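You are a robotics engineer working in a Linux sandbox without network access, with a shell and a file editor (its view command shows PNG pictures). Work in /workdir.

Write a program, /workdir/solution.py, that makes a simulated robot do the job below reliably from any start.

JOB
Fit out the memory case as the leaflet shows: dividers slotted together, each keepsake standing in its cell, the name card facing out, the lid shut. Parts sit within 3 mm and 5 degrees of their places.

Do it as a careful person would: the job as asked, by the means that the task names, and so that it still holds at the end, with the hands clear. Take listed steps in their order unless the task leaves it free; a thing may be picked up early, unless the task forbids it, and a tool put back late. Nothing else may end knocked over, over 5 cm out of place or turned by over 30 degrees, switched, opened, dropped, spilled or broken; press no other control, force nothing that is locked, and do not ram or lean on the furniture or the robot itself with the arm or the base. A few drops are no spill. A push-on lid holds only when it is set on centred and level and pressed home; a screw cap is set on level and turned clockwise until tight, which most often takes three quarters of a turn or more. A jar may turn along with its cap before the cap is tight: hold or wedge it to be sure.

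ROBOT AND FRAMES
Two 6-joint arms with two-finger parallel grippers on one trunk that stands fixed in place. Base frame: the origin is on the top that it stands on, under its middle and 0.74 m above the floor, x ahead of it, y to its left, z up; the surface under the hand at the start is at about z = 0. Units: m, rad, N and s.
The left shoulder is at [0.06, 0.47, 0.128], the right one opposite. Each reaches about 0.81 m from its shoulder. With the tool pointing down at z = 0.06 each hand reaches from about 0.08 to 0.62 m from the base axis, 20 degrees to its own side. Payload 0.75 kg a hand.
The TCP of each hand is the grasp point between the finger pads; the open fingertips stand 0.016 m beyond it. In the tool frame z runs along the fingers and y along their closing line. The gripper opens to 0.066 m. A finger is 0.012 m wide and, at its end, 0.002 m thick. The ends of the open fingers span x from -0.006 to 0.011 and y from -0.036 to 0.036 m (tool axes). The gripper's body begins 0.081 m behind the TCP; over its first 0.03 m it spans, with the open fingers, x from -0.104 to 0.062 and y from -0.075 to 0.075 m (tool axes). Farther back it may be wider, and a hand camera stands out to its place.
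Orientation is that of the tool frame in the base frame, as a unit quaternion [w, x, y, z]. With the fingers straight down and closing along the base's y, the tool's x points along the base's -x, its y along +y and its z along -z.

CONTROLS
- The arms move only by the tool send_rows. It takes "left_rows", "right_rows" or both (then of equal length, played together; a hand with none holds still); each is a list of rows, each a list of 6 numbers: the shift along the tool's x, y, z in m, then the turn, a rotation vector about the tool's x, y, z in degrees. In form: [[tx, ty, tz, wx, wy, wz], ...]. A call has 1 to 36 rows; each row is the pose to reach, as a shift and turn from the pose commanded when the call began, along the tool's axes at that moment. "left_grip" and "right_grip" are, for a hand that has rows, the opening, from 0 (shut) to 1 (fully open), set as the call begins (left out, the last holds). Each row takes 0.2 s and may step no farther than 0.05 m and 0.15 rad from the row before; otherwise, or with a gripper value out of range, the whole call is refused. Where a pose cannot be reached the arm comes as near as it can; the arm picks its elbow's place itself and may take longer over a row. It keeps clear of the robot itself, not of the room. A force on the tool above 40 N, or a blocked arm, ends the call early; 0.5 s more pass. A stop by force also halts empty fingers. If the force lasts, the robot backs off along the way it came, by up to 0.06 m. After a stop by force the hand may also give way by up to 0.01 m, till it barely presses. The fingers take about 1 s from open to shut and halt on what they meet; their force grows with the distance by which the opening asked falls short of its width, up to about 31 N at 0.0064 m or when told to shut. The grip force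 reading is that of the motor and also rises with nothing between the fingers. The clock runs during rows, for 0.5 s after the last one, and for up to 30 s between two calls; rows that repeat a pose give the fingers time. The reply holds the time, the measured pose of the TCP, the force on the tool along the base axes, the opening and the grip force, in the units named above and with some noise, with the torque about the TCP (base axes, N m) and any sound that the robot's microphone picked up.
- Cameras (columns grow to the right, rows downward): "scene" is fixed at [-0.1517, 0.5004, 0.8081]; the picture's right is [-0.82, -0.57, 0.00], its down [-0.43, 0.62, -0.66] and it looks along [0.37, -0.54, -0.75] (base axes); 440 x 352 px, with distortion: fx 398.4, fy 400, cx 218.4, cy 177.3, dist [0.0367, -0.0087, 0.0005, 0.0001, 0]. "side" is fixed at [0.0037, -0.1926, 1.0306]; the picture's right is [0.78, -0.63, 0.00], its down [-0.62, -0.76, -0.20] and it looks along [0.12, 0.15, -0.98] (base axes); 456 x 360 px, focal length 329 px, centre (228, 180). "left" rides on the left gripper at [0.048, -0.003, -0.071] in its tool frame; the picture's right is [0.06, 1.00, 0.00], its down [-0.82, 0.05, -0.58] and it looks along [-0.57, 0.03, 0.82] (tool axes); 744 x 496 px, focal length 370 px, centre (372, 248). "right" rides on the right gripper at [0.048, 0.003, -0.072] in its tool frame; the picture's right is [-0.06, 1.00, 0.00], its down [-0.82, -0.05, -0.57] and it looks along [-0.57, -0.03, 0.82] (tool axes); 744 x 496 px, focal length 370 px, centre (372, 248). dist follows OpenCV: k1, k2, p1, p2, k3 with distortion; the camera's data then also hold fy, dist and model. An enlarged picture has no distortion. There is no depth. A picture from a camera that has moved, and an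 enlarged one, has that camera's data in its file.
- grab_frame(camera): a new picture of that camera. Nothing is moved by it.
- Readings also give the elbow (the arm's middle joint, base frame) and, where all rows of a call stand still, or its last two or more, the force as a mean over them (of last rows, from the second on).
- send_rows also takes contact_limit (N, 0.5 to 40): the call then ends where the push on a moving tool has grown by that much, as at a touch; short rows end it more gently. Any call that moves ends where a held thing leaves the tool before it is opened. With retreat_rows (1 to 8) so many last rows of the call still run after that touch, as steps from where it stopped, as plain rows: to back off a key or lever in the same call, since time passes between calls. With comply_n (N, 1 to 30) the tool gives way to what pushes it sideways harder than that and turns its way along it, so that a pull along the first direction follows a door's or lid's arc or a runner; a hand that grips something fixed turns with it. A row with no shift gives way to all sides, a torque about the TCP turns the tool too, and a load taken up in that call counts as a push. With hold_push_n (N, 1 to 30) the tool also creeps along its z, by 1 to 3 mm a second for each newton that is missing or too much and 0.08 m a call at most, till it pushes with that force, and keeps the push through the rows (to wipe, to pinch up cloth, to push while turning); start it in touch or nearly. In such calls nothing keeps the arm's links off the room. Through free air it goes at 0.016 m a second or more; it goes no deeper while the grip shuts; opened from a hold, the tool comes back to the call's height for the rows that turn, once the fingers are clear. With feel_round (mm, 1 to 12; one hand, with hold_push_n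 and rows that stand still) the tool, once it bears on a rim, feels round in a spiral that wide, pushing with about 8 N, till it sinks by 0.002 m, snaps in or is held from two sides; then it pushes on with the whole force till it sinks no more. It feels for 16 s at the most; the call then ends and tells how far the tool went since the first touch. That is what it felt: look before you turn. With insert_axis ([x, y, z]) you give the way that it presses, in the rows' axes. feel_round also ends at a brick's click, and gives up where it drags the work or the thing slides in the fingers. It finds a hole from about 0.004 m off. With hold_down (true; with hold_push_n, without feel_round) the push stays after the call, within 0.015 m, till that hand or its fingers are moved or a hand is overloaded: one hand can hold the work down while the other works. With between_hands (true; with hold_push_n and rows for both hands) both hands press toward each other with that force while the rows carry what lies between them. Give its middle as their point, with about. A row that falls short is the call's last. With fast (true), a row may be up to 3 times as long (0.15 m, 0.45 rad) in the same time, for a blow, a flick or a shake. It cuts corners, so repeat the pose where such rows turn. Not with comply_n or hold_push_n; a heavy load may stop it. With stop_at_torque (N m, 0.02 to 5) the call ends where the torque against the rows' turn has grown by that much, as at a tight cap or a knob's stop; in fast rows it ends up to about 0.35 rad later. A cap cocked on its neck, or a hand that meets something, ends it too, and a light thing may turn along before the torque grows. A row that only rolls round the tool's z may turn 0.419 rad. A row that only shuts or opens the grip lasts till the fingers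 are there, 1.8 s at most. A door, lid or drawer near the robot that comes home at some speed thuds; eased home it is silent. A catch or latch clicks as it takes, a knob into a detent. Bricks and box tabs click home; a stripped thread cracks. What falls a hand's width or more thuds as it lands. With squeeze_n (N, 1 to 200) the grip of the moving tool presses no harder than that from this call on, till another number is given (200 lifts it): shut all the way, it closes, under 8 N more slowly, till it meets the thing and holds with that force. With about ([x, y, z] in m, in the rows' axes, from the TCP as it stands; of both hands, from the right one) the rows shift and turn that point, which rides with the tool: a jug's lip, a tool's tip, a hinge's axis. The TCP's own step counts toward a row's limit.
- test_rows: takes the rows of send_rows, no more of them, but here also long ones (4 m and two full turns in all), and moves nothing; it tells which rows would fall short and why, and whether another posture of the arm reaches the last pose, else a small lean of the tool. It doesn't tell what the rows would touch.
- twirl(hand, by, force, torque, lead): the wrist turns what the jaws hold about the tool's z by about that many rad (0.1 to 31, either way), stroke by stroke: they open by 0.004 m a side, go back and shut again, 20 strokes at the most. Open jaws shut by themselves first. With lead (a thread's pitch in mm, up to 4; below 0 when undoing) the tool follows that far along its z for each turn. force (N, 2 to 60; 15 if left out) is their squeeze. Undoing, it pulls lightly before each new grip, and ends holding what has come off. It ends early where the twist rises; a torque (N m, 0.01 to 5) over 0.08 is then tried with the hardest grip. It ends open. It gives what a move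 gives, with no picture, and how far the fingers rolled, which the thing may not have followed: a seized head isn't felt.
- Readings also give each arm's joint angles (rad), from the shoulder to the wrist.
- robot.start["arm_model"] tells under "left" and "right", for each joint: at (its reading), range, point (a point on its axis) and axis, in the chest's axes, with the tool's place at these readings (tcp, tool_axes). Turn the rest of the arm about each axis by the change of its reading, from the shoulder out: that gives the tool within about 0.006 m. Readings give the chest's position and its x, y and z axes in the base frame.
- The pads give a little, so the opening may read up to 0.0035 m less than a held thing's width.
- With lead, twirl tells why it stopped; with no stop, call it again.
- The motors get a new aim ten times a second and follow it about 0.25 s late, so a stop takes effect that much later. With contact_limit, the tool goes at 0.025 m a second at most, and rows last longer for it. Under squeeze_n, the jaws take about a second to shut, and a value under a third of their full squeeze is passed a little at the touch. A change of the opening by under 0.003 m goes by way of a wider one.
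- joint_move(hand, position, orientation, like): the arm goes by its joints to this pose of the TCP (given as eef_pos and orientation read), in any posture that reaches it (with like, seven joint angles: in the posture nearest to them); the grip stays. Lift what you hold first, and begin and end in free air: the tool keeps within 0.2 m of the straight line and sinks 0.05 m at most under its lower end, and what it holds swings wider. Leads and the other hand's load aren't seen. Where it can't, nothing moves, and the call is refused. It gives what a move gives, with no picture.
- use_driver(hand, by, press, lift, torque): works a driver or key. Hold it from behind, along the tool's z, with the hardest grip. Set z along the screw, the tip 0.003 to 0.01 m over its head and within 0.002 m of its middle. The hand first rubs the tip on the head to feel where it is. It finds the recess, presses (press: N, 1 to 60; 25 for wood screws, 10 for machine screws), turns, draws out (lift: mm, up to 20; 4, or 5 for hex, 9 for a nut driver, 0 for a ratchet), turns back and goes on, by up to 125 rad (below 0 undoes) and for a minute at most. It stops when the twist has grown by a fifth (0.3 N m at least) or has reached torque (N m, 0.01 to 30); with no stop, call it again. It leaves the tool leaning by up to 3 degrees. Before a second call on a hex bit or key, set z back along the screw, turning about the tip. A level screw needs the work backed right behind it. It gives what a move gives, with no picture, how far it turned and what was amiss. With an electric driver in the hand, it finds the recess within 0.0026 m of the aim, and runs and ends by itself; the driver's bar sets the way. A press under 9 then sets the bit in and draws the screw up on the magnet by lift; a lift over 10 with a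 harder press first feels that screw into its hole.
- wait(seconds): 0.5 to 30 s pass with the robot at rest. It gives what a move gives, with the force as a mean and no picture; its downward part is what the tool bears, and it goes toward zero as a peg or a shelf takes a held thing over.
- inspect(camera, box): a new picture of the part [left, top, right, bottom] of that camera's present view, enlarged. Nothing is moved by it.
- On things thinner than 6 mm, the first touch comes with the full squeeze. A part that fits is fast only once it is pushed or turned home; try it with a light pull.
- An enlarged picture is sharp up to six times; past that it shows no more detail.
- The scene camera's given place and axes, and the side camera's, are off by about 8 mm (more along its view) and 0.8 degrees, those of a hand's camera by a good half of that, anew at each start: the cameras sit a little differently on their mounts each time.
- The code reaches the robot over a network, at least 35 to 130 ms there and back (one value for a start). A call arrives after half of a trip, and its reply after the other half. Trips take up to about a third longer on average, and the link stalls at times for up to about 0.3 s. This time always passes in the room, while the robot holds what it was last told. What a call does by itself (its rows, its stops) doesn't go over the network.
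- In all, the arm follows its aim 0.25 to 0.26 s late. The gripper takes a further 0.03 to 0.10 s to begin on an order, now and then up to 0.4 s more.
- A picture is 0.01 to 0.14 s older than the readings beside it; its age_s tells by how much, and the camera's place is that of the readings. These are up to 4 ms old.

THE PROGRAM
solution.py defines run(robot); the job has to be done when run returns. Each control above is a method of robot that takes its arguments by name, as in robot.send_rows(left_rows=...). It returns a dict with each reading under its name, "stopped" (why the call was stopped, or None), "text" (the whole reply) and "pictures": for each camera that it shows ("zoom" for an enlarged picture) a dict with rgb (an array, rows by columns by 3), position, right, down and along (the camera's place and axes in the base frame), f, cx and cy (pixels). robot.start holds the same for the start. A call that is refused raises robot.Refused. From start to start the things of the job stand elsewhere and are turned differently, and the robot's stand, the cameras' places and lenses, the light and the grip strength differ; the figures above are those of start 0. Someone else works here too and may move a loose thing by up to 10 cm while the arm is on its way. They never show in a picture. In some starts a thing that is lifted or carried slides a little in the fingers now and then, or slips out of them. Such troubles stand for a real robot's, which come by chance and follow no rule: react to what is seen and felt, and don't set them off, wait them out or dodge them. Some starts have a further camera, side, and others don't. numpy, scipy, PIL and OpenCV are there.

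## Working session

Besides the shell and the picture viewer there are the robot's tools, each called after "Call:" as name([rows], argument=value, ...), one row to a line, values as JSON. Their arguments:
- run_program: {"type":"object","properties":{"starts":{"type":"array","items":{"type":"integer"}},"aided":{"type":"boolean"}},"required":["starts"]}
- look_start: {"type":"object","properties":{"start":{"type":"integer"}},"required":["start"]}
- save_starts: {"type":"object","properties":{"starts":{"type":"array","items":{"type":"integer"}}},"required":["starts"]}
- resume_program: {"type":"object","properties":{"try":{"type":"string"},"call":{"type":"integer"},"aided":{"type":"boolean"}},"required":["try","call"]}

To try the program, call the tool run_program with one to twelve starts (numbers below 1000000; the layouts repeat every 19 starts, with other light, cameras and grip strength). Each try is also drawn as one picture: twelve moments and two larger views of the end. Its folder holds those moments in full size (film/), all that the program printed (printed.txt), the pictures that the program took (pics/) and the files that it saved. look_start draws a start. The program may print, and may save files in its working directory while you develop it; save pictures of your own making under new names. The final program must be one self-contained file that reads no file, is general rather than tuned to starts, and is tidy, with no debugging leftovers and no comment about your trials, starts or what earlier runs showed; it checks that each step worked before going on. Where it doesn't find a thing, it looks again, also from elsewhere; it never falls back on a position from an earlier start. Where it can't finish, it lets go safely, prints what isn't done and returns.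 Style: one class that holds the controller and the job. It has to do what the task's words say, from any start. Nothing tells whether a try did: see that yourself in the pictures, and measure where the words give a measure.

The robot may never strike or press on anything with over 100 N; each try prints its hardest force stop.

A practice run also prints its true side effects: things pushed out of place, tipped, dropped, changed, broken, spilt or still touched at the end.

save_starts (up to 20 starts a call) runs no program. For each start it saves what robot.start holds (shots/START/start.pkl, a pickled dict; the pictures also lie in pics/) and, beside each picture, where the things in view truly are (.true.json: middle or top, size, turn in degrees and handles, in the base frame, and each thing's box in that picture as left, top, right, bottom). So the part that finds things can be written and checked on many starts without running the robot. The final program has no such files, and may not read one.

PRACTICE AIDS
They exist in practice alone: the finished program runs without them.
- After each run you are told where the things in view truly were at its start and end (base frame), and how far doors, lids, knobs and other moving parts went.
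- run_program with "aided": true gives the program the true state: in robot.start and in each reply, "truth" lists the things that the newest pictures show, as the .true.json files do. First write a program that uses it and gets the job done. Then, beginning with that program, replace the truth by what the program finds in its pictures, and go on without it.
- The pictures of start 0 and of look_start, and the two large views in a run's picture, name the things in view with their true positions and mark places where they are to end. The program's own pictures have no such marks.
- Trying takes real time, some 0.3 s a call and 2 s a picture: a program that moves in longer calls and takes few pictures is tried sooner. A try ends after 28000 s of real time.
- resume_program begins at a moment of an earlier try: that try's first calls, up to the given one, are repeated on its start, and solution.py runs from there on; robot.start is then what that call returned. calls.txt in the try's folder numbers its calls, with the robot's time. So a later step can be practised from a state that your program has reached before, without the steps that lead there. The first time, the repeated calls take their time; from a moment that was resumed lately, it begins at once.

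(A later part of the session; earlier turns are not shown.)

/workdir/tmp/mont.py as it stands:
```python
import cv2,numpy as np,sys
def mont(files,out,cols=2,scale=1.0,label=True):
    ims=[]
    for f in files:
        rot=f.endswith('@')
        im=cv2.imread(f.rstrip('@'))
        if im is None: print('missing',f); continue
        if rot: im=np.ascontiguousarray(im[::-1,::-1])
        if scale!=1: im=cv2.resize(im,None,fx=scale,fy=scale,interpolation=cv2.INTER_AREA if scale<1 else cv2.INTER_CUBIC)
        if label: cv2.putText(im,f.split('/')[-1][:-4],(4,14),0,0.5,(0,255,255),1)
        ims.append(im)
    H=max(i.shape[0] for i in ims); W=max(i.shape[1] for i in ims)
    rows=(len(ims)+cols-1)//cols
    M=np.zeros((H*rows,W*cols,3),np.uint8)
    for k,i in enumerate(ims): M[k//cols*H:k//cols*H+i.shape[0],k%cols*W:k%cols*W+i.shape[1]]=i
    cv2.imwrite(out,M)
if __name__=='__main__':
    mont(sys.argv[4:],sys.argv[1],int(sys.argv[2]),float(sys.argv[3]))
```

```bash
cd /workdir && ls src && wc -l src/*.py && ls runs | tail -12 && ls runs/028_start54 | head -30
```

```text
10_head.py
20_models.py
30_arms.py
40_vision.py
45_things.py
47_take.py
50_parts.py
60_keepsakes.py
70_lid.py
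80_job.py
90_tail.py
   100 src/10_head.py
   226 src/20_models.py
   363 src/30_arms.py
   373 src/40_vision.py
   321 src/45_things.py
    80 src/47_take.py
   226 src/50_parts.py
   109 src/60_keepsakes.py
    60 src/70_lid.py
    47 src/80_job.py
     2 src/90_tail.py
  1907 total
026_start72
026_start75
027_start5016
027_start5021
028_start42
028_start43
028_start45
028_start47
028_start48
028_start52
028_start54
028_start55
calls.txt
film
film.png
log.pkl
pics
printed.txt
solution.py
start.pkl
v001.jpg
v001.pkl
v002.jpg
v002.pkl
v003.jpg
v003.pkl
v004.jpg
v004.pkl
v005.jpg
v005.pkl
v006.jpg
v006.pkl
v007.jpg
v007.pkl
v008.jpg
v008.pkl
v009.jpg
v009.pkl
v010.jpg
v010.pkl
v011.jpg
v011.pkl
```

```bash
cd /workdir && cat src/45_things.py src/47_take.py
```

```text
    # ------------------------------------------------------------ finding loose things

    @staticmethod
    def tones(rgb):
        """Log brightness, log red to green and log blue to green."""
        r, g, b = np.moveaxis(np.log(rgb + 8), -1, 0)
        return np.stack([np.log((rgb.mean(-1) + 8) / 200), r - g, b - g], -1).astype(np.float32)

    def patch(self, view, ignore, around=None):
        """The view, or its part round a point, at about a pixel and a half to the millimetre, with what the model expects there."""
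        corner, size, scale = np.zeros(2), view.size, 0.7
        if around is not None:
            uv, depth = self.project(view, around)
            scale, size = min(1.6 / MM * depth / view.f, 1), np.full(2, 0.1 * view.f / max(depth, 0.05))
            corner = uv - size / 2
        uv = corner + np.stack(np.meshgrid(*[np.arange(int(n * scale)) / scale for n in size]), -1)
        part = NS(T=view.T, f=view.f * scale, centre=(view.centre - corner) * scale)
        tones = self.tones(self.read_at(cv2.GaussianBlur(view.rgb, (0, 0), 0.45 / scale), uv)) - self.arms[view.camera].tint
        detail = np.abs(tones[..., 0] - cv2.GaussianBlur(tones[..., 0], (0, 0), 1.6))
        part.tones = np.dstack([tones, np.log(cv2.medianBlur(cv2.medianBlur(detail, 5), 5) + 0.01)])
        rays = self.rays(view, uv[::2, ::2] + 0.5 / scale)
        depth, _, colour = self.cast(view.T[:3, 3], rays.reshape(-1, 3), ignore)
        model = np.c_[self.tones(colour), np.minimum(depth, 9)].astype(np.float32).reshape(*rays.shape[:2], 4)
        model = model.repeat(2, 0).repeat(2, 1)[:len(uv), :uv.shape[1]]
        part.expected, part.depth = model[..., :3], model[..., 3] * (self.read_at(view.fingers, uv, 1) == 0)
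        odds, lit = self.paint_odds(part), LIT if self.fallen.keys() & set(ignore) else {}
        part.odds = [np.maximum(odds[paint], odds[lit.get(paint, paint)]) for paint in PAINTS]
        return part

    def white_balance(self, view):
        """Learns a camera's colour cast and brightness from the mat."""
        part = self.patch(view, [])
        mat = (np.abs(part.expected - self.tones(np.array(MAT))).max(2) < 0.01) & (part.depth > 0)
        self.arms[view.camera].tint += np.median((part.tones[..., :3] - part.expected)[mat], axis=0)

    @staticmethod
    def paint_odds(part):
        """For each paint, the log odds that a pixel shows it and not what the model expects."""
        def density(off, width):
            return 0.025 / np.prod(width, -1) * (1 + ((off / width) ** 2).sum(-1) / 6) ** -5
        plain = 0
        for move in ((0, 0), (2, 0), (-2, 0), (0, 2), (0, -2)):
            off = part.tones - np.dstack([np.roll(part.expected, move, (0, 1)) - [0.1, 0, 0], np.full(part.depth.shape, -3.6)])
            hue = 0.04 + 0.025 * np.maximum(-part.tones[..., 0], 0)
            plain = np.maximum(plain, density(off, np.dstack([np.where(off[..., 0] < 0, 0.6, 0.35), hue, hue, 0.8 + 0 * hue])))
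        return {paint: np.clip(np.log((density(part.tones - mean, np.array(width)) + 0.08) / (plain + 0.08)), -3, 3).astype(np.float32)
                for paint, (mean, width) in PAINTS.items()}

    def likeness(self, part, form, poses, fine=True):
        """For each pose of a thing: its paints' odds summed over the area that shows, that area, and the area with nothing in the way."""
        surface, R, p = form.fine if fine else form.rough, poses[:, :3, :3], poses[:, None, :3, 3]
        sight = (part.T[:3, 3] - p) @ R - surface.points
        sight /= np.linalg.norm(sight, axis=2, keepdims=True)
        area = np.maximum(np.einsum("nmk,mk->nm", sight, surface.normals), 0) / MM ** 2
        if fine and form.radius:
            Q = surface.points + sight.mean(0) * np.array([1, 2, 4, 6, 9, 13])[:, None, None] * MM
            area *= (np.linalg.norm(Q[..., :2], axis=2) > np.interp(Q[..., 2], *form.outline.T[::-1], 0, 0) - 0.2 * MM).all(0)
        uv, depth = self.project(part, surface.points @ R.transpose(0, 2, 1) + p)
        shown = area * (cv2.remap(part.depth, uv.astype(np.float32), None, cv2.INTER_NEAREST) > depth - 3 * MM)
        total = sum((self.read_at(part.odds[k], uv[:, surface.paint == k]) * shown[:, surface.paint == k]).sum(1)
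                    for k in set(surface.paint))
        return total, shown.sum(1), area.sum(1)

    def standing(self, form, X):
        """Poses of a keepsake that stands at x, y on the board. Right at the mat's edge it leans if the third number is positive."""
        x, y = X[:, :2].T / MM
        out = np.array([MAT_X[0] - x, x - MAT_X[1], MAT_Y[0] - y, y - MAT_Y[1]])
        off_mat = out.max(0) > np.where(X[:, 2] > 0, -5, 3)
        z, tilt = (np.interp(out.max(0) * MM, form.leaning[:, 0], form.leaning[:, k]) for k in (1, 2))
        axis = np.array([[0, -1, 0], [0, 1, 0], [1, 0, 0], [-1, 0, 0]])[out.argmax(0)]
        poses = np.tile(np.eye(4), (len(X), 1, 1))
        poses[:, :3, :3] = Rotation.from_rotvec(axis * (tilt * off_mat)[:, None]).as_matrix()
        poses[:, :3, 3] = np.c_[X[:, :2], np.where(off_mat, z, np.where((abs(x) < 80) & (abs(y) < 110), FLOOR_Z, MAT_Z) * MM)]
        return self.bodies["board"].T @ poses

    def best_numbers(self, score, mean, width):
        """Searches round mean for the numbers that score best, roughly at first."""
        for step in range(8):
            X = mean + self.random.standard_normal((300 if step < 2 else 50, len(mean))) * width
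            elite = X[np.argsort(-score(X, step >= 2))[:8]]
            mean, width = elite.mean(0), 1.1 * elite.std(0) + 0.3 * np.array(width)
        middle, best = score(np.array([mean, elite[0]]), True)
        return mean if middle > 0.99 * best else elite[0]

    def evidence(self, part, name, T, least):
        """How well a picture bears out a thing at T, for each square millimetre of it; 0 if it is not there."""
        form, nearby = FORMS[name], T[None].repeat(150, 0)
        total, shown, whole = (value[0] for value in self.likeness(part, form, T[None]))
        nearby[:, :2, 3] += self.random.normal(0, 3 * MM, (150, 2))
        rivals = [self.likeness(part, other, nearby, False)[0].max() for other, _ in KEEPSAKES.values() if other is not form]
        return total / shown if total > max(least * max(shown, 240), 1.03 * max(rivals)) and shown > 0.4 * whole else 0

    def fit_standing(self, part, name, near):
        """The standing pose near a point that fits the picture best."""
        form, start = FORMS[name], np.r_[apply(inv(self.bodies["board"].T), near)[:2], 0]
        best = self.best_numbers(lambda X, fine: self.likeness(part, form, self.standing(form, X), fine)[0], start, [3.5 * MM, 3.5 * MM, 1])
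        return self.standing(form, best[None])[0]

    def relief(self, name, near):
        """A map, by the millimetre, of how high everything but the named thing stands round a point."""
        size = int(2 * np.linalg.norm(FORMS[name].half) / MM) + 40
        corner = near[:2] - size * MM
        rays = np.c_[corner + np.mgrid[:2 * size, :2 * size][::-1].reshape(2, -1).T * MM, np.full(4 * size ** 2, -100)]
        depth = [self.cast(np.array([0, 0, 100]), some, [name, "leaflet", *KEEPSAKES])[0] for some in np.array_split(rays, size // 10)]
        top = (100 - 100 * np.concatenate(depth)).reshape(2 * size, -1).astype(np.float32)
        for body in (body for other, body in self.bodies.items() if other != name and other in KEEPSAKES):
            P = apply(body.T, body.shape.fine.points)
            for step in np.ndindex(2, 2):
                np.maximum.at(top, tuple(np.clip((P[:, :2] - corner) // MM + step, 0, 2 * size - 1).astype(int).T[::-1]), P[:, 2])
        return NS(top=cv2.erode(top, np.ones((3, 3))), corner=corner)

    @staticmethod
    def dropped(form, relief, places, R):
        """The poses of a thing that is turned by R and let down onto a relief, its middle over the given places."""
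        P = (form.rough.points - form.middle) @ R.transpose(0, 2, 1)
        cells = ((P[..., :2] + places[:, None] - relief.corner) / MM).astype(np.float32)
        poses = np.tile(np.eye(4), (len(R), 1, 1))
        poses[:, :3, :3] = R
        poses[:, :3, 3] = np.c_[places, (cv2.remap(relief.top, cells, None, cv2.INTER_NEAREST) - P[..., 2]).max(1)] - R @ form.middle
        return poses

    @staticmethod
    def swing(form, poses, T):
        """The angles by which poses are turned from T; a round thing's turn about its own axis does not count."""
        cosine = poses[..., :3, 2] @ T[:3, 2] if form.radius else ((poses[..., :3, :3] * T[:3, :3]).sum((-1, -2)) - 1) / 2
        return np.arccos(np.clip(cosine, -1, 1))

    def merit(self, part, form, poses, near, before, fine=True):
        """How well poses near a point fit the picture. Low poses and those like the one before are likelier."""
        middle, eye = poses[:, :3] @ [*form.middle, 1], part.T[:3, 3]
        doubt = 3 * middle[:, 2] + 0.02 * self.swing(form, poses, before)
        return self.likeness(part, form, poses, fine)[0] * np.exp(-doubt) * ((near - eye) ** 2).sum() / ((middle - eye) ** 2).sum(1)

    def fit_fallen(self, part, name, near, before):
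        """The pose, any way up, of a thing that rests near a point."""
        form, relief, eye, count = FORMS[name], self.relief(name, near), part.T[:3, 3], 3000

        def score(poses, fine):
            return self.merit(part, form, poses, near, before, fine)

        def refined(T):
            def poses_of(X):
                return self.dropped(form, relief, X[:, :2], T[:3, :3] @ Rotation.from_rotvec(X[:, 2:]).as_matrix())
            turns = 5 * MM / np.sqrt(form.half @ form.half - form.half ** 2) * [1, 1, not form.radius]
            best = self.best_numbers(lambda X, fine: score(poses_of(X), fine), np.r_[apply(T, form.middle)[:2], 0, 0, 0],
                                     np.r_[4 * MM, 4 * MM, turns])
            return poses_of(best[None])[0]

        def best_of(poses):
            return max(poses, key=lambda T: score(T[None], True)[0])
        angles = self.random.normal(0, [99, 0.12 * (not form.radius), 0.1], (count, 3))
        angles[:, 2] += self.random.integers(8, size=count) * np.pi / 4 * (form is not LID)
        R = Rotation.from_euler("ZXY", angles).as_matrix()
        on_ray = near + np.outer(self.random.uniform(-0.03, 0.03, count), near - eye) / np.linalg.norm(near - eye)
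        inside = (self.random.choice(form.rough.points, count) - form.middle) * (0.6 if form.radius else 1)
        poses = self.dropped(form, relief, (on_ray - np.einsum("nij,nj->ni", R, inside))[:, :2], R)
        scores, seeds = np.concatenate([score(some, False) for some in np.split(poses, 10)]), []
        if scores.max() < 200:
            return poses[scores.argmax()]
        for _ in range(6):
            seeds.append(poses[scores.argmax()])
            scores[self.swing(form, poses, seeds[-1]) < 30 * DEG] = -np.inf
        T = best_of(map(refined, seeds))
        flips = np.pi * np.eye(4, 3)[[1, 3] if form.radius else [3] if form is LID else [0, 1, 2, 3]]
        return best_of(refined(T @ pose(form.middle) @ turn(flip) @ pose(-form.middle)) for flip in flips)

    def fit_keepsake(self, part, name, near, before=np.eye(4)):
        """The pose of a keepsake near a point: standing, unless quite another one fits the picture better."""
        form, T = FORMS[name], self.fit_standing(part, name, near)
        total, shown, _ = self.likeness(part, form, T[None])
        if name in self.fallen or total < 1.8 * shown:
            other = self.fit_fallen(part, name, apply(T, form.middle), before)
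            stands, lies = self.merit(part, form, np.array([T, other]), near, before)
            unlike = self.swing(form, other, T) > 20 * DEG or other[2, 3] > T[2, 3] + 8 * MM
            if unlike and lies > max(stands, 0) * (1.03 if name in self.fallen else 1.2):
                return other
        return T

    def spot(self, view, names):
        """Looks for the named things anywhere in a view; those that it shows become bodies."""
        if "lid" in names and "lid" not in self.fallen:
            self.spot_lid(view)
        part = self.patch(view, names)
        for name in (name for name in names if name in KEEPSAKES or name in self.fallen):
            hint = cv2.GaussianBlur(np.max([part.odds[k] for k in set(FORMS[name].fine.paint)], 0) * (part.depth > 0), (0, 0), 4)
            for near in (self.fallen_places if name in self.fallen else self.standing_places)(view, part, name, hint):
                close = self.patch(view, [name], near) if name in KEEPSAKES else part
                if name in self.fallen:
                    T = (self.fit_keepsake if name in KEEPSAKES else self.fit_fallen)(close, name, near, self.fallen[name])
                else:
                    T = self.fit_standing(close, name, near)
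                if self.evidence(close, name, T, 0.85) and self.confirm(view, name, T):
                    break

    def standing_places(self, view, part, name, hint):
        """The places in a view that look most like a standing keepsake."""
        form = FORMS[name]
        X = np.array(np.meshgrid(np.arange(-330, 400, 5), np.arange(-550, 550, 5), 1)).reshape(3, -1).T * MM
        X = X[self.in_sight(view, apply(self.bodies["board"].T, X * [1, 1, 20]))]
        if not len(X):
            return
        poses = np.unique(self.standing(form, np.vstack([X, X * [1, 1, -1]])), axis=0)
        uv = self.project(part, poses[:, :3, 3] + form.middle)[0]
        poses = poses[np.argsort(-self.read_at(hint, uv[None], -3)[0])[:1500]]
        total = self.likeness(part, form, poses, fine=False)[0]
        for _ in range(4):
            if total.max() > 250:
                near = poses[total.argmax(), :3, 3]
                total[np.linalg.norm(poses[:, :3, 3] - near, axis=1) < 0.025] = 0
                yield near + form.middle

    def fallen_places(self, view, part, name, hint):
        """The places in a view that have the most of a fallen thing's paints, the nearer to where it fell the better."""
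        rays = self.rays(part, np.dstack(np.meshgrid(*map(np.arange, hint.shape[::-1]))))
        P = view.T[:3, 3] + rays * (part.depth - 0.015)[..., None]
        hint = hint * np.exp(-np.linalg.norm((P - self.fallen[name][:3, 3])[..., :2], axis=2) / 0.3) * (P[..., 2] < 0.07) * (part.depth < 0.45)
        for _ in range(5):
            if hint.max() > 0.4:
                near = P[np.unravel_index(hint.argmax(), hint.shape)]
                hint[np.linalg.norm(np.cross(P - view.T[:3, 3], near - view.T[:3, 3]), axis=2) < 0.025 * part.depth] = 0
                yield near

    @staticmethod
    def loose_doubt(form, T):
        return spread(1.5, np.minimum(2 * MM / DEG / np.sqrt(form.half @ form.half - form.half ** 2), 4), T)

    def confirm(self, view, name, T):
        """Makes a thing a body at T, unless it would be inside another or behind the robot, or its edges do not show."""
        form, middle = FORMS[name], apply(T, FORMS[name].middle)
        if self.room(np.c_[np.linspace(middle, view.T[:3, 3], 40), np.zeros(40)], self.bodies) < 0:
            return False
        self.add_body(name, form, T, doubt=self.loose_doubt(form, T))
        if form.radius:
            good = name in self.fallen or not self.on_lid(T) and self.room(np.array([[*middle, form.radius - 7 * MM]]), [name, "board"]) > 0
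        else:
            good = self.shows(self.match(view, {name: self.bodies[name].doubt}, [name])[1][name], 0.55)
        if not good:
            del self.bodies[name]
        elif name in self.fallen and name in KEEPSAKES:  # it may have pushed those next to it
            for other in (self.bodies[n] for n in self.seated() if n in KEEPSAKES):
                other.seat = other.seat if np.linalg.norm(other.T[:2, 3] - middle[:2]) > 0.045 else None
        return good

    def lose(self, name):
        """Forgets where a thing is, and which way up."""
        self.fallen[name] = self.bodies.pop(name).T

    def sight(self, hand, name):
        """Measures a loose thing from close by. Returns how far it is from where it was thought to be."""
        body, form, before = self.bodies[name], FORMS[name], self.bodies[name].T
        middle = apply(before, form.middle)
        if name in KEEPSAKES:
            view = self.look(hand)
            part = self.patch(view, [name], middle)
            T = self.fit_keepsake(part, name, middle, before)
            body.T = swung(before, T[:3, 3], T[:3, 2])
            seen = self.evidence(part, name, T, 0.2)
        else:
            view = self.look(hand, {name: body.doubt})
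            seen = self.shows(view.support[name], *((0.75, 30) if name == "lid" else (0.5,)))
        if seen:
            return np.linalg.norm(apply(body.T, form.middle) - middle) + 0.015 * self.swing(form, body.T, before)
        del self.bodies[name]
        self.spot(view, [name])
        self.find(name, before)
        return np.inf

    def in_sight(self, view, P, T=None):
        """Which points lie near enough in the open part of a view."""
        uv, depth = self.project(view, P, T)
        clear = cv2.dilate(view.fingers, np.ones((25, 25), np.uint8), borderValue=1)
        near = np.linalg.norm(P - (view.T if T is None else T)[:3, 3], axis=1) < 0.42
        return (self.read_at(clear, uv[None], 1)[0] == 0) & (depth > 0.02) & near

    def find(self, name, before=None):
        """Looks for a thing, first round where it was before: standing as it should, and then any way up."""
        if name not in self.fallen and self.explore([name], 0 if name in PARTS else 8, before):
            self.fallen[name] = self.bodies["board"].T if before is None else before
        if self.explore([name], 24, self.fallen.get(name) if before is None else before):
            raise Trouble(f"the {name} is nowhere to be seen")

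    def explore(self, names, looks, near=None):
        """Looks over the table, each time where least has been seen, until the named things are found. Returns the rest."""
        def missing():
            return [name for name in names if name not in self.bodies]
        if not missing():
            return []
        ground = np.array(np.meshgrid(np.arange(-280, 301, 20), np.arange(-440, 421, 20), 20)).reshape(3, -1).T * MM
        ground = apply(self.bodies["board"].T, ground)
        unseen = np.array([self.room(np.array([[*p, 0]]), ["case", "lid", *KEEPSAKES]) > 0 for p in ground], float)
        if near is not None:
            unseen *= np.exp(-np.linalg.norm((ground - near[:3, 3])[:, :2], axis=1) / 0.06)
        places, covers = [], []
        for hand, arm in self.arms.items():
            view, side = self.hand_view(hand, self.robot.start["pictures"][hand]), -np.sign(arm.point[0, 1])
            view.fingers = self.finger_pixels(view, FULL_OPEN)
            for bearing, radius, yaw, pitch in itertools.product(range(0, 101, 20), (0.28, 0.38, 0.48), (-40, 0, 40), (-25, -8)):
                p = np.r_[arm.point[0, :2], 0.21] + rot([0, 0, side * bearing * DEG]) @ [radius, 0, 0]
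                places.append((hand, tool(p, side * bearing + yaw, pitch)))
                covers.append(self.in_sight(view, ground, places[-1][1] @ arm.mount))
        covers = np.array(covers, float)
        while missing() and looks and covers.any():
            parked = np.array([self.is_parked(hand) for hand, _ in places])
            best = (covers @ unseen * np.where(parked, 0.5, 1)).argmax()
            hand, T = places[best]
            cover, covers[best] = covers[best].copy(), 0
            q = self.posture(hand, T)
            if q is None or self.room(self.hull(hand, T, q, FULL_OPEN)) < 0.02:
                continue
            try:
                self.park(OTHER[hand])
                self.travel(hand, T)
            except Trouble:
                continue
            view, looks = self.look(hand), looks - 1
            self.spot(view, missing())
            eye = view.T[:3, 3]
            unseen *= 1 - 0.4 * cover
            unseen[self.in_sight(view, ground) & (self.cast(eye, ground - eye)[0] > 0.96)] *= 0.1
        return missing()

    # ------------------------------------------------------------ taking things

    def come_over(self, name, planner):
        """Brings a hand over a loose thing, anew if the thing turns out to be elsewhere. Returns the plan for it.

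        A thing for which there is no plan is dragged to where it has more room.
        """
        for slack in (1, 1, 1.3, 1.6, 2, 2.5):
            self.find(name)
            plan = planner(name)
            way = plan or self.plan_drag(name)
            self.park(OTHER[way.hand])
            self.travel(way.hand, self.bodies[name].T @ way.take @ at(0, 0, -HOVER), CARRY_HEIGHT)
            if self.sight(way.hand, name) < 6 * MM * slack:
                self.move(way.hand, self.bodies[name].T @ way.take @ at(0, 0, -30))
                self.settle(way.hand, self.bodies[name].T @ way.take @ at(0, 0, -30), 2 * MM)
                if self.sight(way.hand, name) < 3 * MM * slack:
                    if plan:
                        return plan
                    self.drag(way.hand, name, way.take, way.shift)
        raise Trouble(f"the {name} cannot be taken")

    def in_case(self, T):
        return (np.abs((inv(self.bodies["case"].T) @ T)[:2, 3]) < [0.084, 0.114]).all()

    def free_spots(self, name):
        """The free spots, the nearest to a thing first."""
        spots = [self.bodies["board"].T @ at(*spot) for spot in FREE_SPOTS]
        spots = [T for T in spots if self.room(np.array([[*T[:2, 3], z, 0] for z in (0.038, 0.05)]), [name, "board"]) > 0.04]
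        return sorted(spots, key=lambda T: np.linalg.norm(T[:3, 3] - self.bodies[name].T[:3, 3]))

    def plan_drag(self, name):
        """How shut fingertips can draw a thing towards the middle of the cell that it is in, or else towards a free spot."""
        body, best = self.bodies[name], NS(cost=np.inf)
        P, middle = apply(body.T, body.shape.fine.points), apply(body.T, body.shape.middle)
        top = np.r_[middle[:2], P[np.linalg.norm(P[:, :2] - middle[:2], axis=1) < 12 * MM, 2].max()]
        cells = [self.bodies["case"].T @ SEATS[n] for n in KEEPSAKES if name in KEEPSAKES and self.in_case(pose(middle))]
        shift = min(((T[:3, 3] - middle) * [1, 1, 0] for T in cells or self.free_spots(name)), key=np.linalg.norm, default=np.zeros(3))
        shift *= 0.03 / max(np.linalg.norm(shift), 0.026)
        for hand, pitch, yaw in itertools.product(HANDS, (0, 10, 20), range(0, 360, 30)):
            T = tool(top, yaw, pitch) @ at(-3.5, 0, -16)
            cost = pitch / 5 + max(self.strain(hand, [T, pose(shift) @ T], MM, [name]), self.strain(hand, [T @ at(0, 0, -30)], FULL_OPEN))
            if cost < best.cost:
                best = NS(cost=cost, hand=hand, take=inv(body.T) @ T, shift=shift)
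        if best.cost == np.inf:
            raise Trouble(f"no hand can get at the {name}")
        return best

    def drag(self, hand, name, touch, shift):
        body = self.bodies[name]
        T = body.T @ touch
        self.set_grip(hand, 0, squeeze_n=200)
        self.move(hand, raised(T, 4 * MM), speed=0.01)
        self.settle(hand, raised(T, 4 * MM), tries=3)
        self.move(hand, raised(T, -4 * MM), pose(shift) @ raised(T, -4 * MM), speed=0.003, free=False)
        self.release(hand, 0)
        self.fallen[name] = body.T = pose(0.8 * shift) @ body.T
        self.sight(hand, name)

    def opening_for(self, name, T, width):
        """How wide the fingers may open round a thing of that width, with the tool at T."""
        widths = np.minimum(width + np.array([13, 10, 8, 6, 4.5]) * MM, FULL_OPEN)
        rooms = np.array([self.room(self.gripper_hull(T, w), [name]) for w in widths])
        return widths[rooms > min(1.5 * MM, rooms[-1] - 0.3 * MM)][0]

    def take(self, hand, name, hold, width, press=0):
        """Takes a thing that is that wide and lifts it off. The fingertips first press so many mm on what it lies on."""
        T = self.bodies[name].T @ hold
        self.set_grip(hand, self.opening_for(name, T, width))
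        self.move(hand, T, speed=0.01)
        self.settle(hand, T, tries=3, free=not press)
        if press:
            self.move(hand, T @ at(0, 0, press), speed=0.003, free=False)
        self.take_hold(hand, name, hold, width)
        self.move(hand, raised(self.where(hand), 0.02 if name in PARTS else 0.012), speed=0.007, free=False)

    def off_seat(self, name):
        """How far a thing is from its place in the case."""
        return np.linalg.norm((inv(self.bodies["case"].T @ SEATS[name]) @ self.bodies[name].T)[:3, 3])
```

```bash
cd /workdir && cat src/60_keepsakes.py src/80_job.py; grep -n -A60 "drop\|Mishap" runs/028_start54/printed.txt | tail -70 | cut -c1-220
```

```text
    # ------------------------------------------------------------ keepsakes

    def holds(self, form, place, pitch, taking):
        """Ways to have a keepsake in the fingers that keep the gripper off the ground: how awkward each is, and the tool's pose in its frame."""
        inside, height = self.in_case(place), form.tip + 4 * MM if abs(pitch) < 90 else min(form.tip + 4 * MM, form.height - 7 * MM)
        rolls, backs = ([0], [0]) if not inside else (range(-15, 16, 5), [0, 3, 6]) if taking else ([0, -2.5, 2.5, -5, 5], [0])
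        for roll, back in itertools.product(rolls, backs):
            first = tool((0, 0, height), 0, pitch, roll) @ at(-3.5, 0, -11 - back)
            for hold in ROUND_TURNS @ first:
                x, y, z = (place @ hold)[:3, :3].T
                askew = inside * max(abs(y @ self.bodies["case"].T[:3, 0]) - 0.26, 0)
                if -0.7 < -x[2] < (0.6 if taking else 0.83) and abs(y[2]) < 0.55 and z[2] < -0.5 and (taking or askew < 0.5):
                    yield np.arccos(min(-z[2], 1)) / (20 * DEG) + abs(roll) / 6 + back / 2 + (2 if taking else 8) * askew, hold

    def best_hold(self, hand, name, place, pitch, taking):
        """The best of those ways for one hand, with its cost; or None."""
        form, options = FORMS[name], []
        least = form.width + (3 if self.in_case(place) else 9) * MM
        for cost, hold in self.holds(form, place, pitch, taking):
            T = place @ hold
            if self.room(self.gripper_hull(T, least), [name]) > -0.5 * MM:
                spare = min(self.room(self.gripper_hull(T @ at(0, 0, -7), least + 10 * MM), [name]), 8 * MM)
                wrist = abs((heading(T) / DEG - self.bearing(hand, T[:3, 3])) % 360 - 180)
                options.append((cost + wrist / 100 - spare / (4 * MM), len(options), hold))
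        for cost, _, hold in sorted(options):
            T = place @ hold
            for P in (T, T @ at(0, 0, -HOVER) if taking else raised(T, 0.03), raised(T, CARRY_HEIGHT - T[2, 3])):
                q = self.posture(hand, P)
                if q is None or self.room(self.hull(hand, P, q, least)[len(FINGER_HULL) * 2:]) < 8 * MM:
                    break
            else:
                return cost, hold
        return None

    def plan_carry(self, name, takes, goals, pitches):
        """The hand, its two holds and the goal with which a keepsake is best carried to one of the goals; or None."""
        best = None
        for pitch in pitches:
            if best and best.cost < abs(pitch) / 10 - 2.5:
                break
            for hand, goal in itertools.product(HANDS, goals):
                take = takes(hand, pitch)
                put = take and self.best_hold(hand, name, goal, pitch, False)
                if put and (not best or take[0] + put[0] < best.cost):
                    best = NS(cost=take[0] + put[0], hand=hand, take=take[1], put=put[1], goal=goal)
        return best

    def plan_keepsake(self, name):
        """The next leg of a keepsake's way: to its cell, or else to a free spot, where it is set down as upright as can be."""
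        form, start, cell = FORMS[name], self.bodies[name].T, self.bodies["case"].T @ SEATS[name]

        def takes_at(place):
            return functools.cache(lambda hand, pitch: self.best_hold(hand, name, place, pitch, True))

        def resting(spot, yaw, tilt):
            T = spot @ at(0, 0, 0, yaw) @ turn([0, tilt * DEG, 0])
            return raised(T, spot[2, 3] - apply(T, form.fine.points)[:, 2].min())
        takes = takes_at(start)
        plan = self.plan_carry(name, takes, [cell], CELL_PITCHES)
        if plan:
            return plan
        spots = self.free_spots(name)
        leads_on = functools.cache(lambda k: self.plan_carry(name, takes_at(spots[k]), [cell], CELL_PITCHES))
        for tilt, (k, spot) in itertools.product((0, 15, 30, 45, 90, 130), enumerate(spots)):
            goals = [resting(spot, yaw, tilt) for yaw in range(0, 360, 30 if tilt else 360)]
            if tilt > 45:
                goals = [T for T in goals if any(self.best_hold(hand, name, T, tilt - 40, True) for hand in HANDS)]
            plan = self.plan_carry(name, takes, goals, SPOT_PITCHES)
            if plan and leads_on(k):
                return plan
        return None

    def put_keepsake(self, hand, name, goal, hold):
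        """Sets the held keepsake down at goal; the fingers open only once it bears on the floor."""
        body, T = self.bodies[name], goal @ hold
        self.travel(hand, raised(T, CARRY_HEIGHT - T[2, 3]), CARRY_HEIGHT, speed=0.028)
        before = self.bodies["case"].T
        self.look(hand)
        if self.in_case(goal):
            goal = self.bodies["case"].T @ inv(before) @ goal
        T[:3, 3] += goal[:3, 3] - (T @ body.grasp)[:3, 3]
        self.move(hand, raised(T, 0.036), speed=0.01)
        self.settle(hand, raised(T, 0.036), 1.5 * MM, 3)
        for _ in range(3):
            self.move(hand, raised(T, 3 * MM), speed=0.007)
            self.settle(hand, raised(T, 3 * MM), 0.8 * MM, 3)
            self.move(hand, raised(T, -1.5 * MM), speed=0.003, free=False)
            if not self.in_case(goal) or np.linalg.norm(delta(self.where(hand), T)[:2]) < 1.1 * MM:
                break
        self.release(hand, self.opening_for(name, self.where(hand), body.shape.width))
        body.T = goal if goal[2, 2] < 0.5 else swung(goal, goal[:3, 3], np.array([0, 0, 1]))

    def stand_keepsake(self, name):
        """Carries a keepsake, again if need be, until it is seen standing in the middle of its cell."""
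        def stands():
            body = self.bodies[name]
            if self.off_seat(name) < allowed * MM and body.T[2, 2] > 0.99:
                body.seat = inv(self.bodies["case"].T) @ body.T
            return body.seat is not None
        for allowed in (1.5, 1.5, 1.7, 1.9, 2.1, 2.3, 2.5, 2.7):
            plan = self.come_over(name, self.plan_keepsake)
            if stands():
                return
            self.take(plan.hand, name, plan.take, FORMS[name].width)
            self.put_keepsake(plan.hand, name, plan.goal, plan.put)
            if self.in_case(plan.goal) and self.sight(plan.hand, name) < np.inf and stands():
                return
        raise Trouble(f"the {name} does not stand in the middle of its cell")

    # ------------------------------------------------------------ the job

    def let_go(self):
        """Sets down what the hands hold and lifts them clear."""
        for hand in sorted(HANDS, key=lambda hand: bool(self.arms[hand].held)):
            arm, T, name = self.arms[hand], self.where(hand), self.arms[hand].held
            if name:
                drop = next((dz for dz in np.arange(0, 0.3, MM) if self.room(self.load_hull(hand, raised(T, -dz)), [name]) < 0), 0)
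                self.move(hand, raised(T, -drop - 2 * MM), speed=0.008, free=False)
                self.release(hand, self.now[hand + "_opening"] + 8 * MM)
                self.lose(name)
            elif T[2, 3] < 0.075:
                self.release(hand, self.now[hand + "_opening"] + 8 * MM)
            elif arm.grip < 1:
                self.set_grip(hand, FULL_OPEN, squeeze_n=200)

    def do_step(self, name):
        """Does one step of the leaflet; after a mishap it clears the hands and begins that step anew."""
        step = self.fit_part if name in PARTS else self.stand_keepsake if name in KEEPSAKES else self.shut_lid
        for attempt in range(6):
            try:
                if attempt:
                    self.let_go()
                return step(name)
            except Trouble as trouble:
                print(f"Mishap: {trouble}.")
        raise Trouble(f"too many mishaps with the {name}")

    def to_do(self):
        return [name for name in STEPS if name not in self.seated()]

    def run(self):
        try:
            self.survey_board()
            self.explore(["lid", *KEEPSAKES], 20)
            while self.to_do():
                self.do_step(self.to_do()[0])
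        except (Trouble, self.robot.Refused) as trouble:
            print(f"Stopped: {trouble}. Not done: {', '.join(self.to_do())}.")
        try:
            self.let_go()
            for hand in HANDS:
                self.park(hand)
        except (Trouble, self.robot.Refused) as trouble:
            print(f"The hands are not parked: {trouble}.")


80:Mishap: the compass slipped out of the fingers.
81-   spot v84 right  [('compass', ([-199.1, -51.5, 10.0], 'tilt', 57))]
82:Mishap: no hand can get at the compass.
83:Mishap: no hand can get at the compass.
84:Mishap: no hand can get at the compass.
85:Mishap: no hand can get at the compass.
86:Mishap: no hand can get at the compass.
87-Stopped: too many mishaps with the compass. Not done: compass, pebble, buoy, reel, larch cone, film tub, name card, lid.
88-calls 298 views 84 robot time 505.8 real 944
```

```bash
cd /workdir && python3 tmp/mont.py tmp/m54.png 2 1 runs/028_start54/v081.jpg runs/028_start54/v082.jpg runs/028_start54/v083.jpg runs/028_start54/v084.jpg; ls runs/028_start54/ | tail -8; cat tmp/off.py; cat tmp/e7.py
```

```text
v081.jpg
v081.pkl
v082.jpg
v082.pkl
v083.jpg
v083.pkl
v084.jpg
v084.pkl
# offline: rebuild a job from a saved view
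import sys; sys.path.insert(0,'/workdir/tmp')
from dbg import *
class Fake:
    def __init__(s,start): s.start=start
def forms(n):
    if n=='board': return board_shape()
    if n=='case': return case_shape()
    if n in PARTS: return PARTS[n][0]
    if n=='lid': return LID
    if n in FIXTURES: return FIXTURES[n][0]
    if n in KEEPSAKES: return KEEPSAKES[n][0]
    return None
def load(run,k,cls=MemoryCaseJob):
    j=cls(Fake(pickle.load(open(f'/workdir/runs/{run}/start.pkl','rb'))))
    d,st=pickle.load(open(f'/workdir/runs/{run}/v{k:03d}.pkl','rb'))
    v=NS(**d); v.rgb=cv2.imdecode(d['rgb'],1).astype(np.float32); v.hidden=cv2.imdecode(d['hidden'],0)
    if 'fingers' in d: v.fingers=cv2.imdecode(d['fingers'],0)
    j.now=st['now']; j.st=st; j.fallen=dict(st.get('fallen',{}))
    for n,b in st['bodies'].items(): j.bodies[n]=NS(**{'seat':None,'width':0,**b}); j.bodies[n].shape=forms(n)
    for h,a in st['arms'].items():
        vars(j.arms[h]).update(a); arm=j.arms[h]
        if arm.fixes: arm.gain=np.linalg.inv(j.kinship(arm.fixes,arm.fixes)+block_diag(*[f.covariance for f in arm.fixes]))
    return j,v
def terr(j,n):
    "true minus believed position (mm), from the aided truth"
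    if n not in j.bodies: return None
    try:
        if n in KN:
            if KN[n] not in j.robot.fresh: return 'unseen'
            return mm(delta(tpose(j,n),j.bodies[n].T))[:3].round(1).tolist(),'tilt',j.robot.truth[KN[n]]['tilt']
        if n=='lid':
            t=j.robot.truth['glazed lid']; p=apply(j.bodies['board'].T,np.array(t['centre'])-origin(j))
            return ((p-apply(j.bodies[n].T,[0,0,.01525]))*1000).round(1).tolist(),'tilt',t['tilt']
    except KeyError: return ''
def _evidence(j,part,name,T,least):
    t,s,w=(v[0] for v in j.likeness(part,FORMS[name],T[None])); j.fit_note=name,t,t/max(s,1),s/max(w,1); return MemoryCaseJob.evidence(j,part,name,T,least)
def tilt_of(j,n): return round(np.degrees(np.arccos(np.clip(j.bodies[n].T[2,2],-1,1)))) if n in j.bodies else None
def _sight(j,hand,name):
    j.fit_note=None; d=MemoryCaseJob.sight(j,hand,name)
    f=j.fit_note
    print(f'   sight v{j.nv} moved {d*1000:.1f}',np.round(f[1:],2).tolist() if f else getattr(j.last,'support',{}).get(name),'tilt',tilt_of(j,name),'off',round(j.off_seat(name)*1000,1),terr(j,name) or '','' if getattr(j.last,'located',1) else 'UNLOCATED'); return d
def _take_hold(j,hand,name,hold,width):
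    off=mm(delta(j.where(hand),j.bodies[name].T@hold))
    try: MemoryCaseJob.take_hold(j,hand,name,hold,width)
    finally: print('   grasp',hand,round(j.now[hand+'_opening']*1000,1),'of',round(width*1000,1),j.now[hand+'_grasp_force'],off,'pitch',round(np.degrees(np.arccos(-hold[2,2]))),'call',j.robot.n)
def _watch(j,hand,name,*a,**k):
    r=MemoryCaseJob.watch(j,hand,name,*a,**k); j.sup=j.last.support[name].round(); 
    if not r: print('      NOT SEEN',j.sup,'located',j.last.located,'v',j.nv)
    return r
def _measure(j,hand,name):
    g=j.bodies[name].grasp; MemoryCaseJob.measure_part(j,hand,name); print('      change',mm(delta(inv(g)@j.bodies[name].grasp,np.eye(4))).round(1),end='')
def _feet(j,name,seat):
    o=MemoryCaseJob.feet(j,name,seat); print('      ',o.round(1).tolist(),j.sup,'c',j.robot.n,'v',j.nv); return o
def _mlid(j,hand,seat):
    o=MemoryCaseJob.measure_lid(j,hand,seat); print('      ',o.round(1).tolist(),j.sup,'c',j.robot.n,'v',j.nv); return o
def _release(j,hand,width,**k):
    n=j.arms[hand].held
    if n in KEEPSAKES: print('   put',(apply(inv(j.bodies['case'].T@SEATS[n]),j.bodies[n].T[:3,3])*1000).round(1),'tilt',tilt_of(j,n),round(j.now[hand+'_opening']*1000,1),j.now[hand+'_ft_force'],'call',j.robot.n)
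    MemoryCaseJob.release(j,hand,width,**k)
Dev.evidence=_evidence; Dev.take_hold=_take_hold; Dev.watch=_watch; Dev.measure_part=_measure; Dev.feet=_feet; Dev.measure_lid=_mlid; Dev.release=_release
def _spot(j,view,names):
    names=list(names); MemoryCaseJob.spot(j,view,names)
    print(f'   spot v{j.nv} {view.camera}','' if getattr(view,'located',1) else 'UNLOCATED',[(n,terr(j,n)) for n in names if n in j.bodies])
def _step(j,name):
    j.stage=name; print(name,'call',j.robot.n,'t',j.now['time']); return MemoryCaseJob.do_step(j,name)
Dev.sight=_sight; Dev.spot=_spot; Dev.do_step=_step
def main(j): j.run()
```

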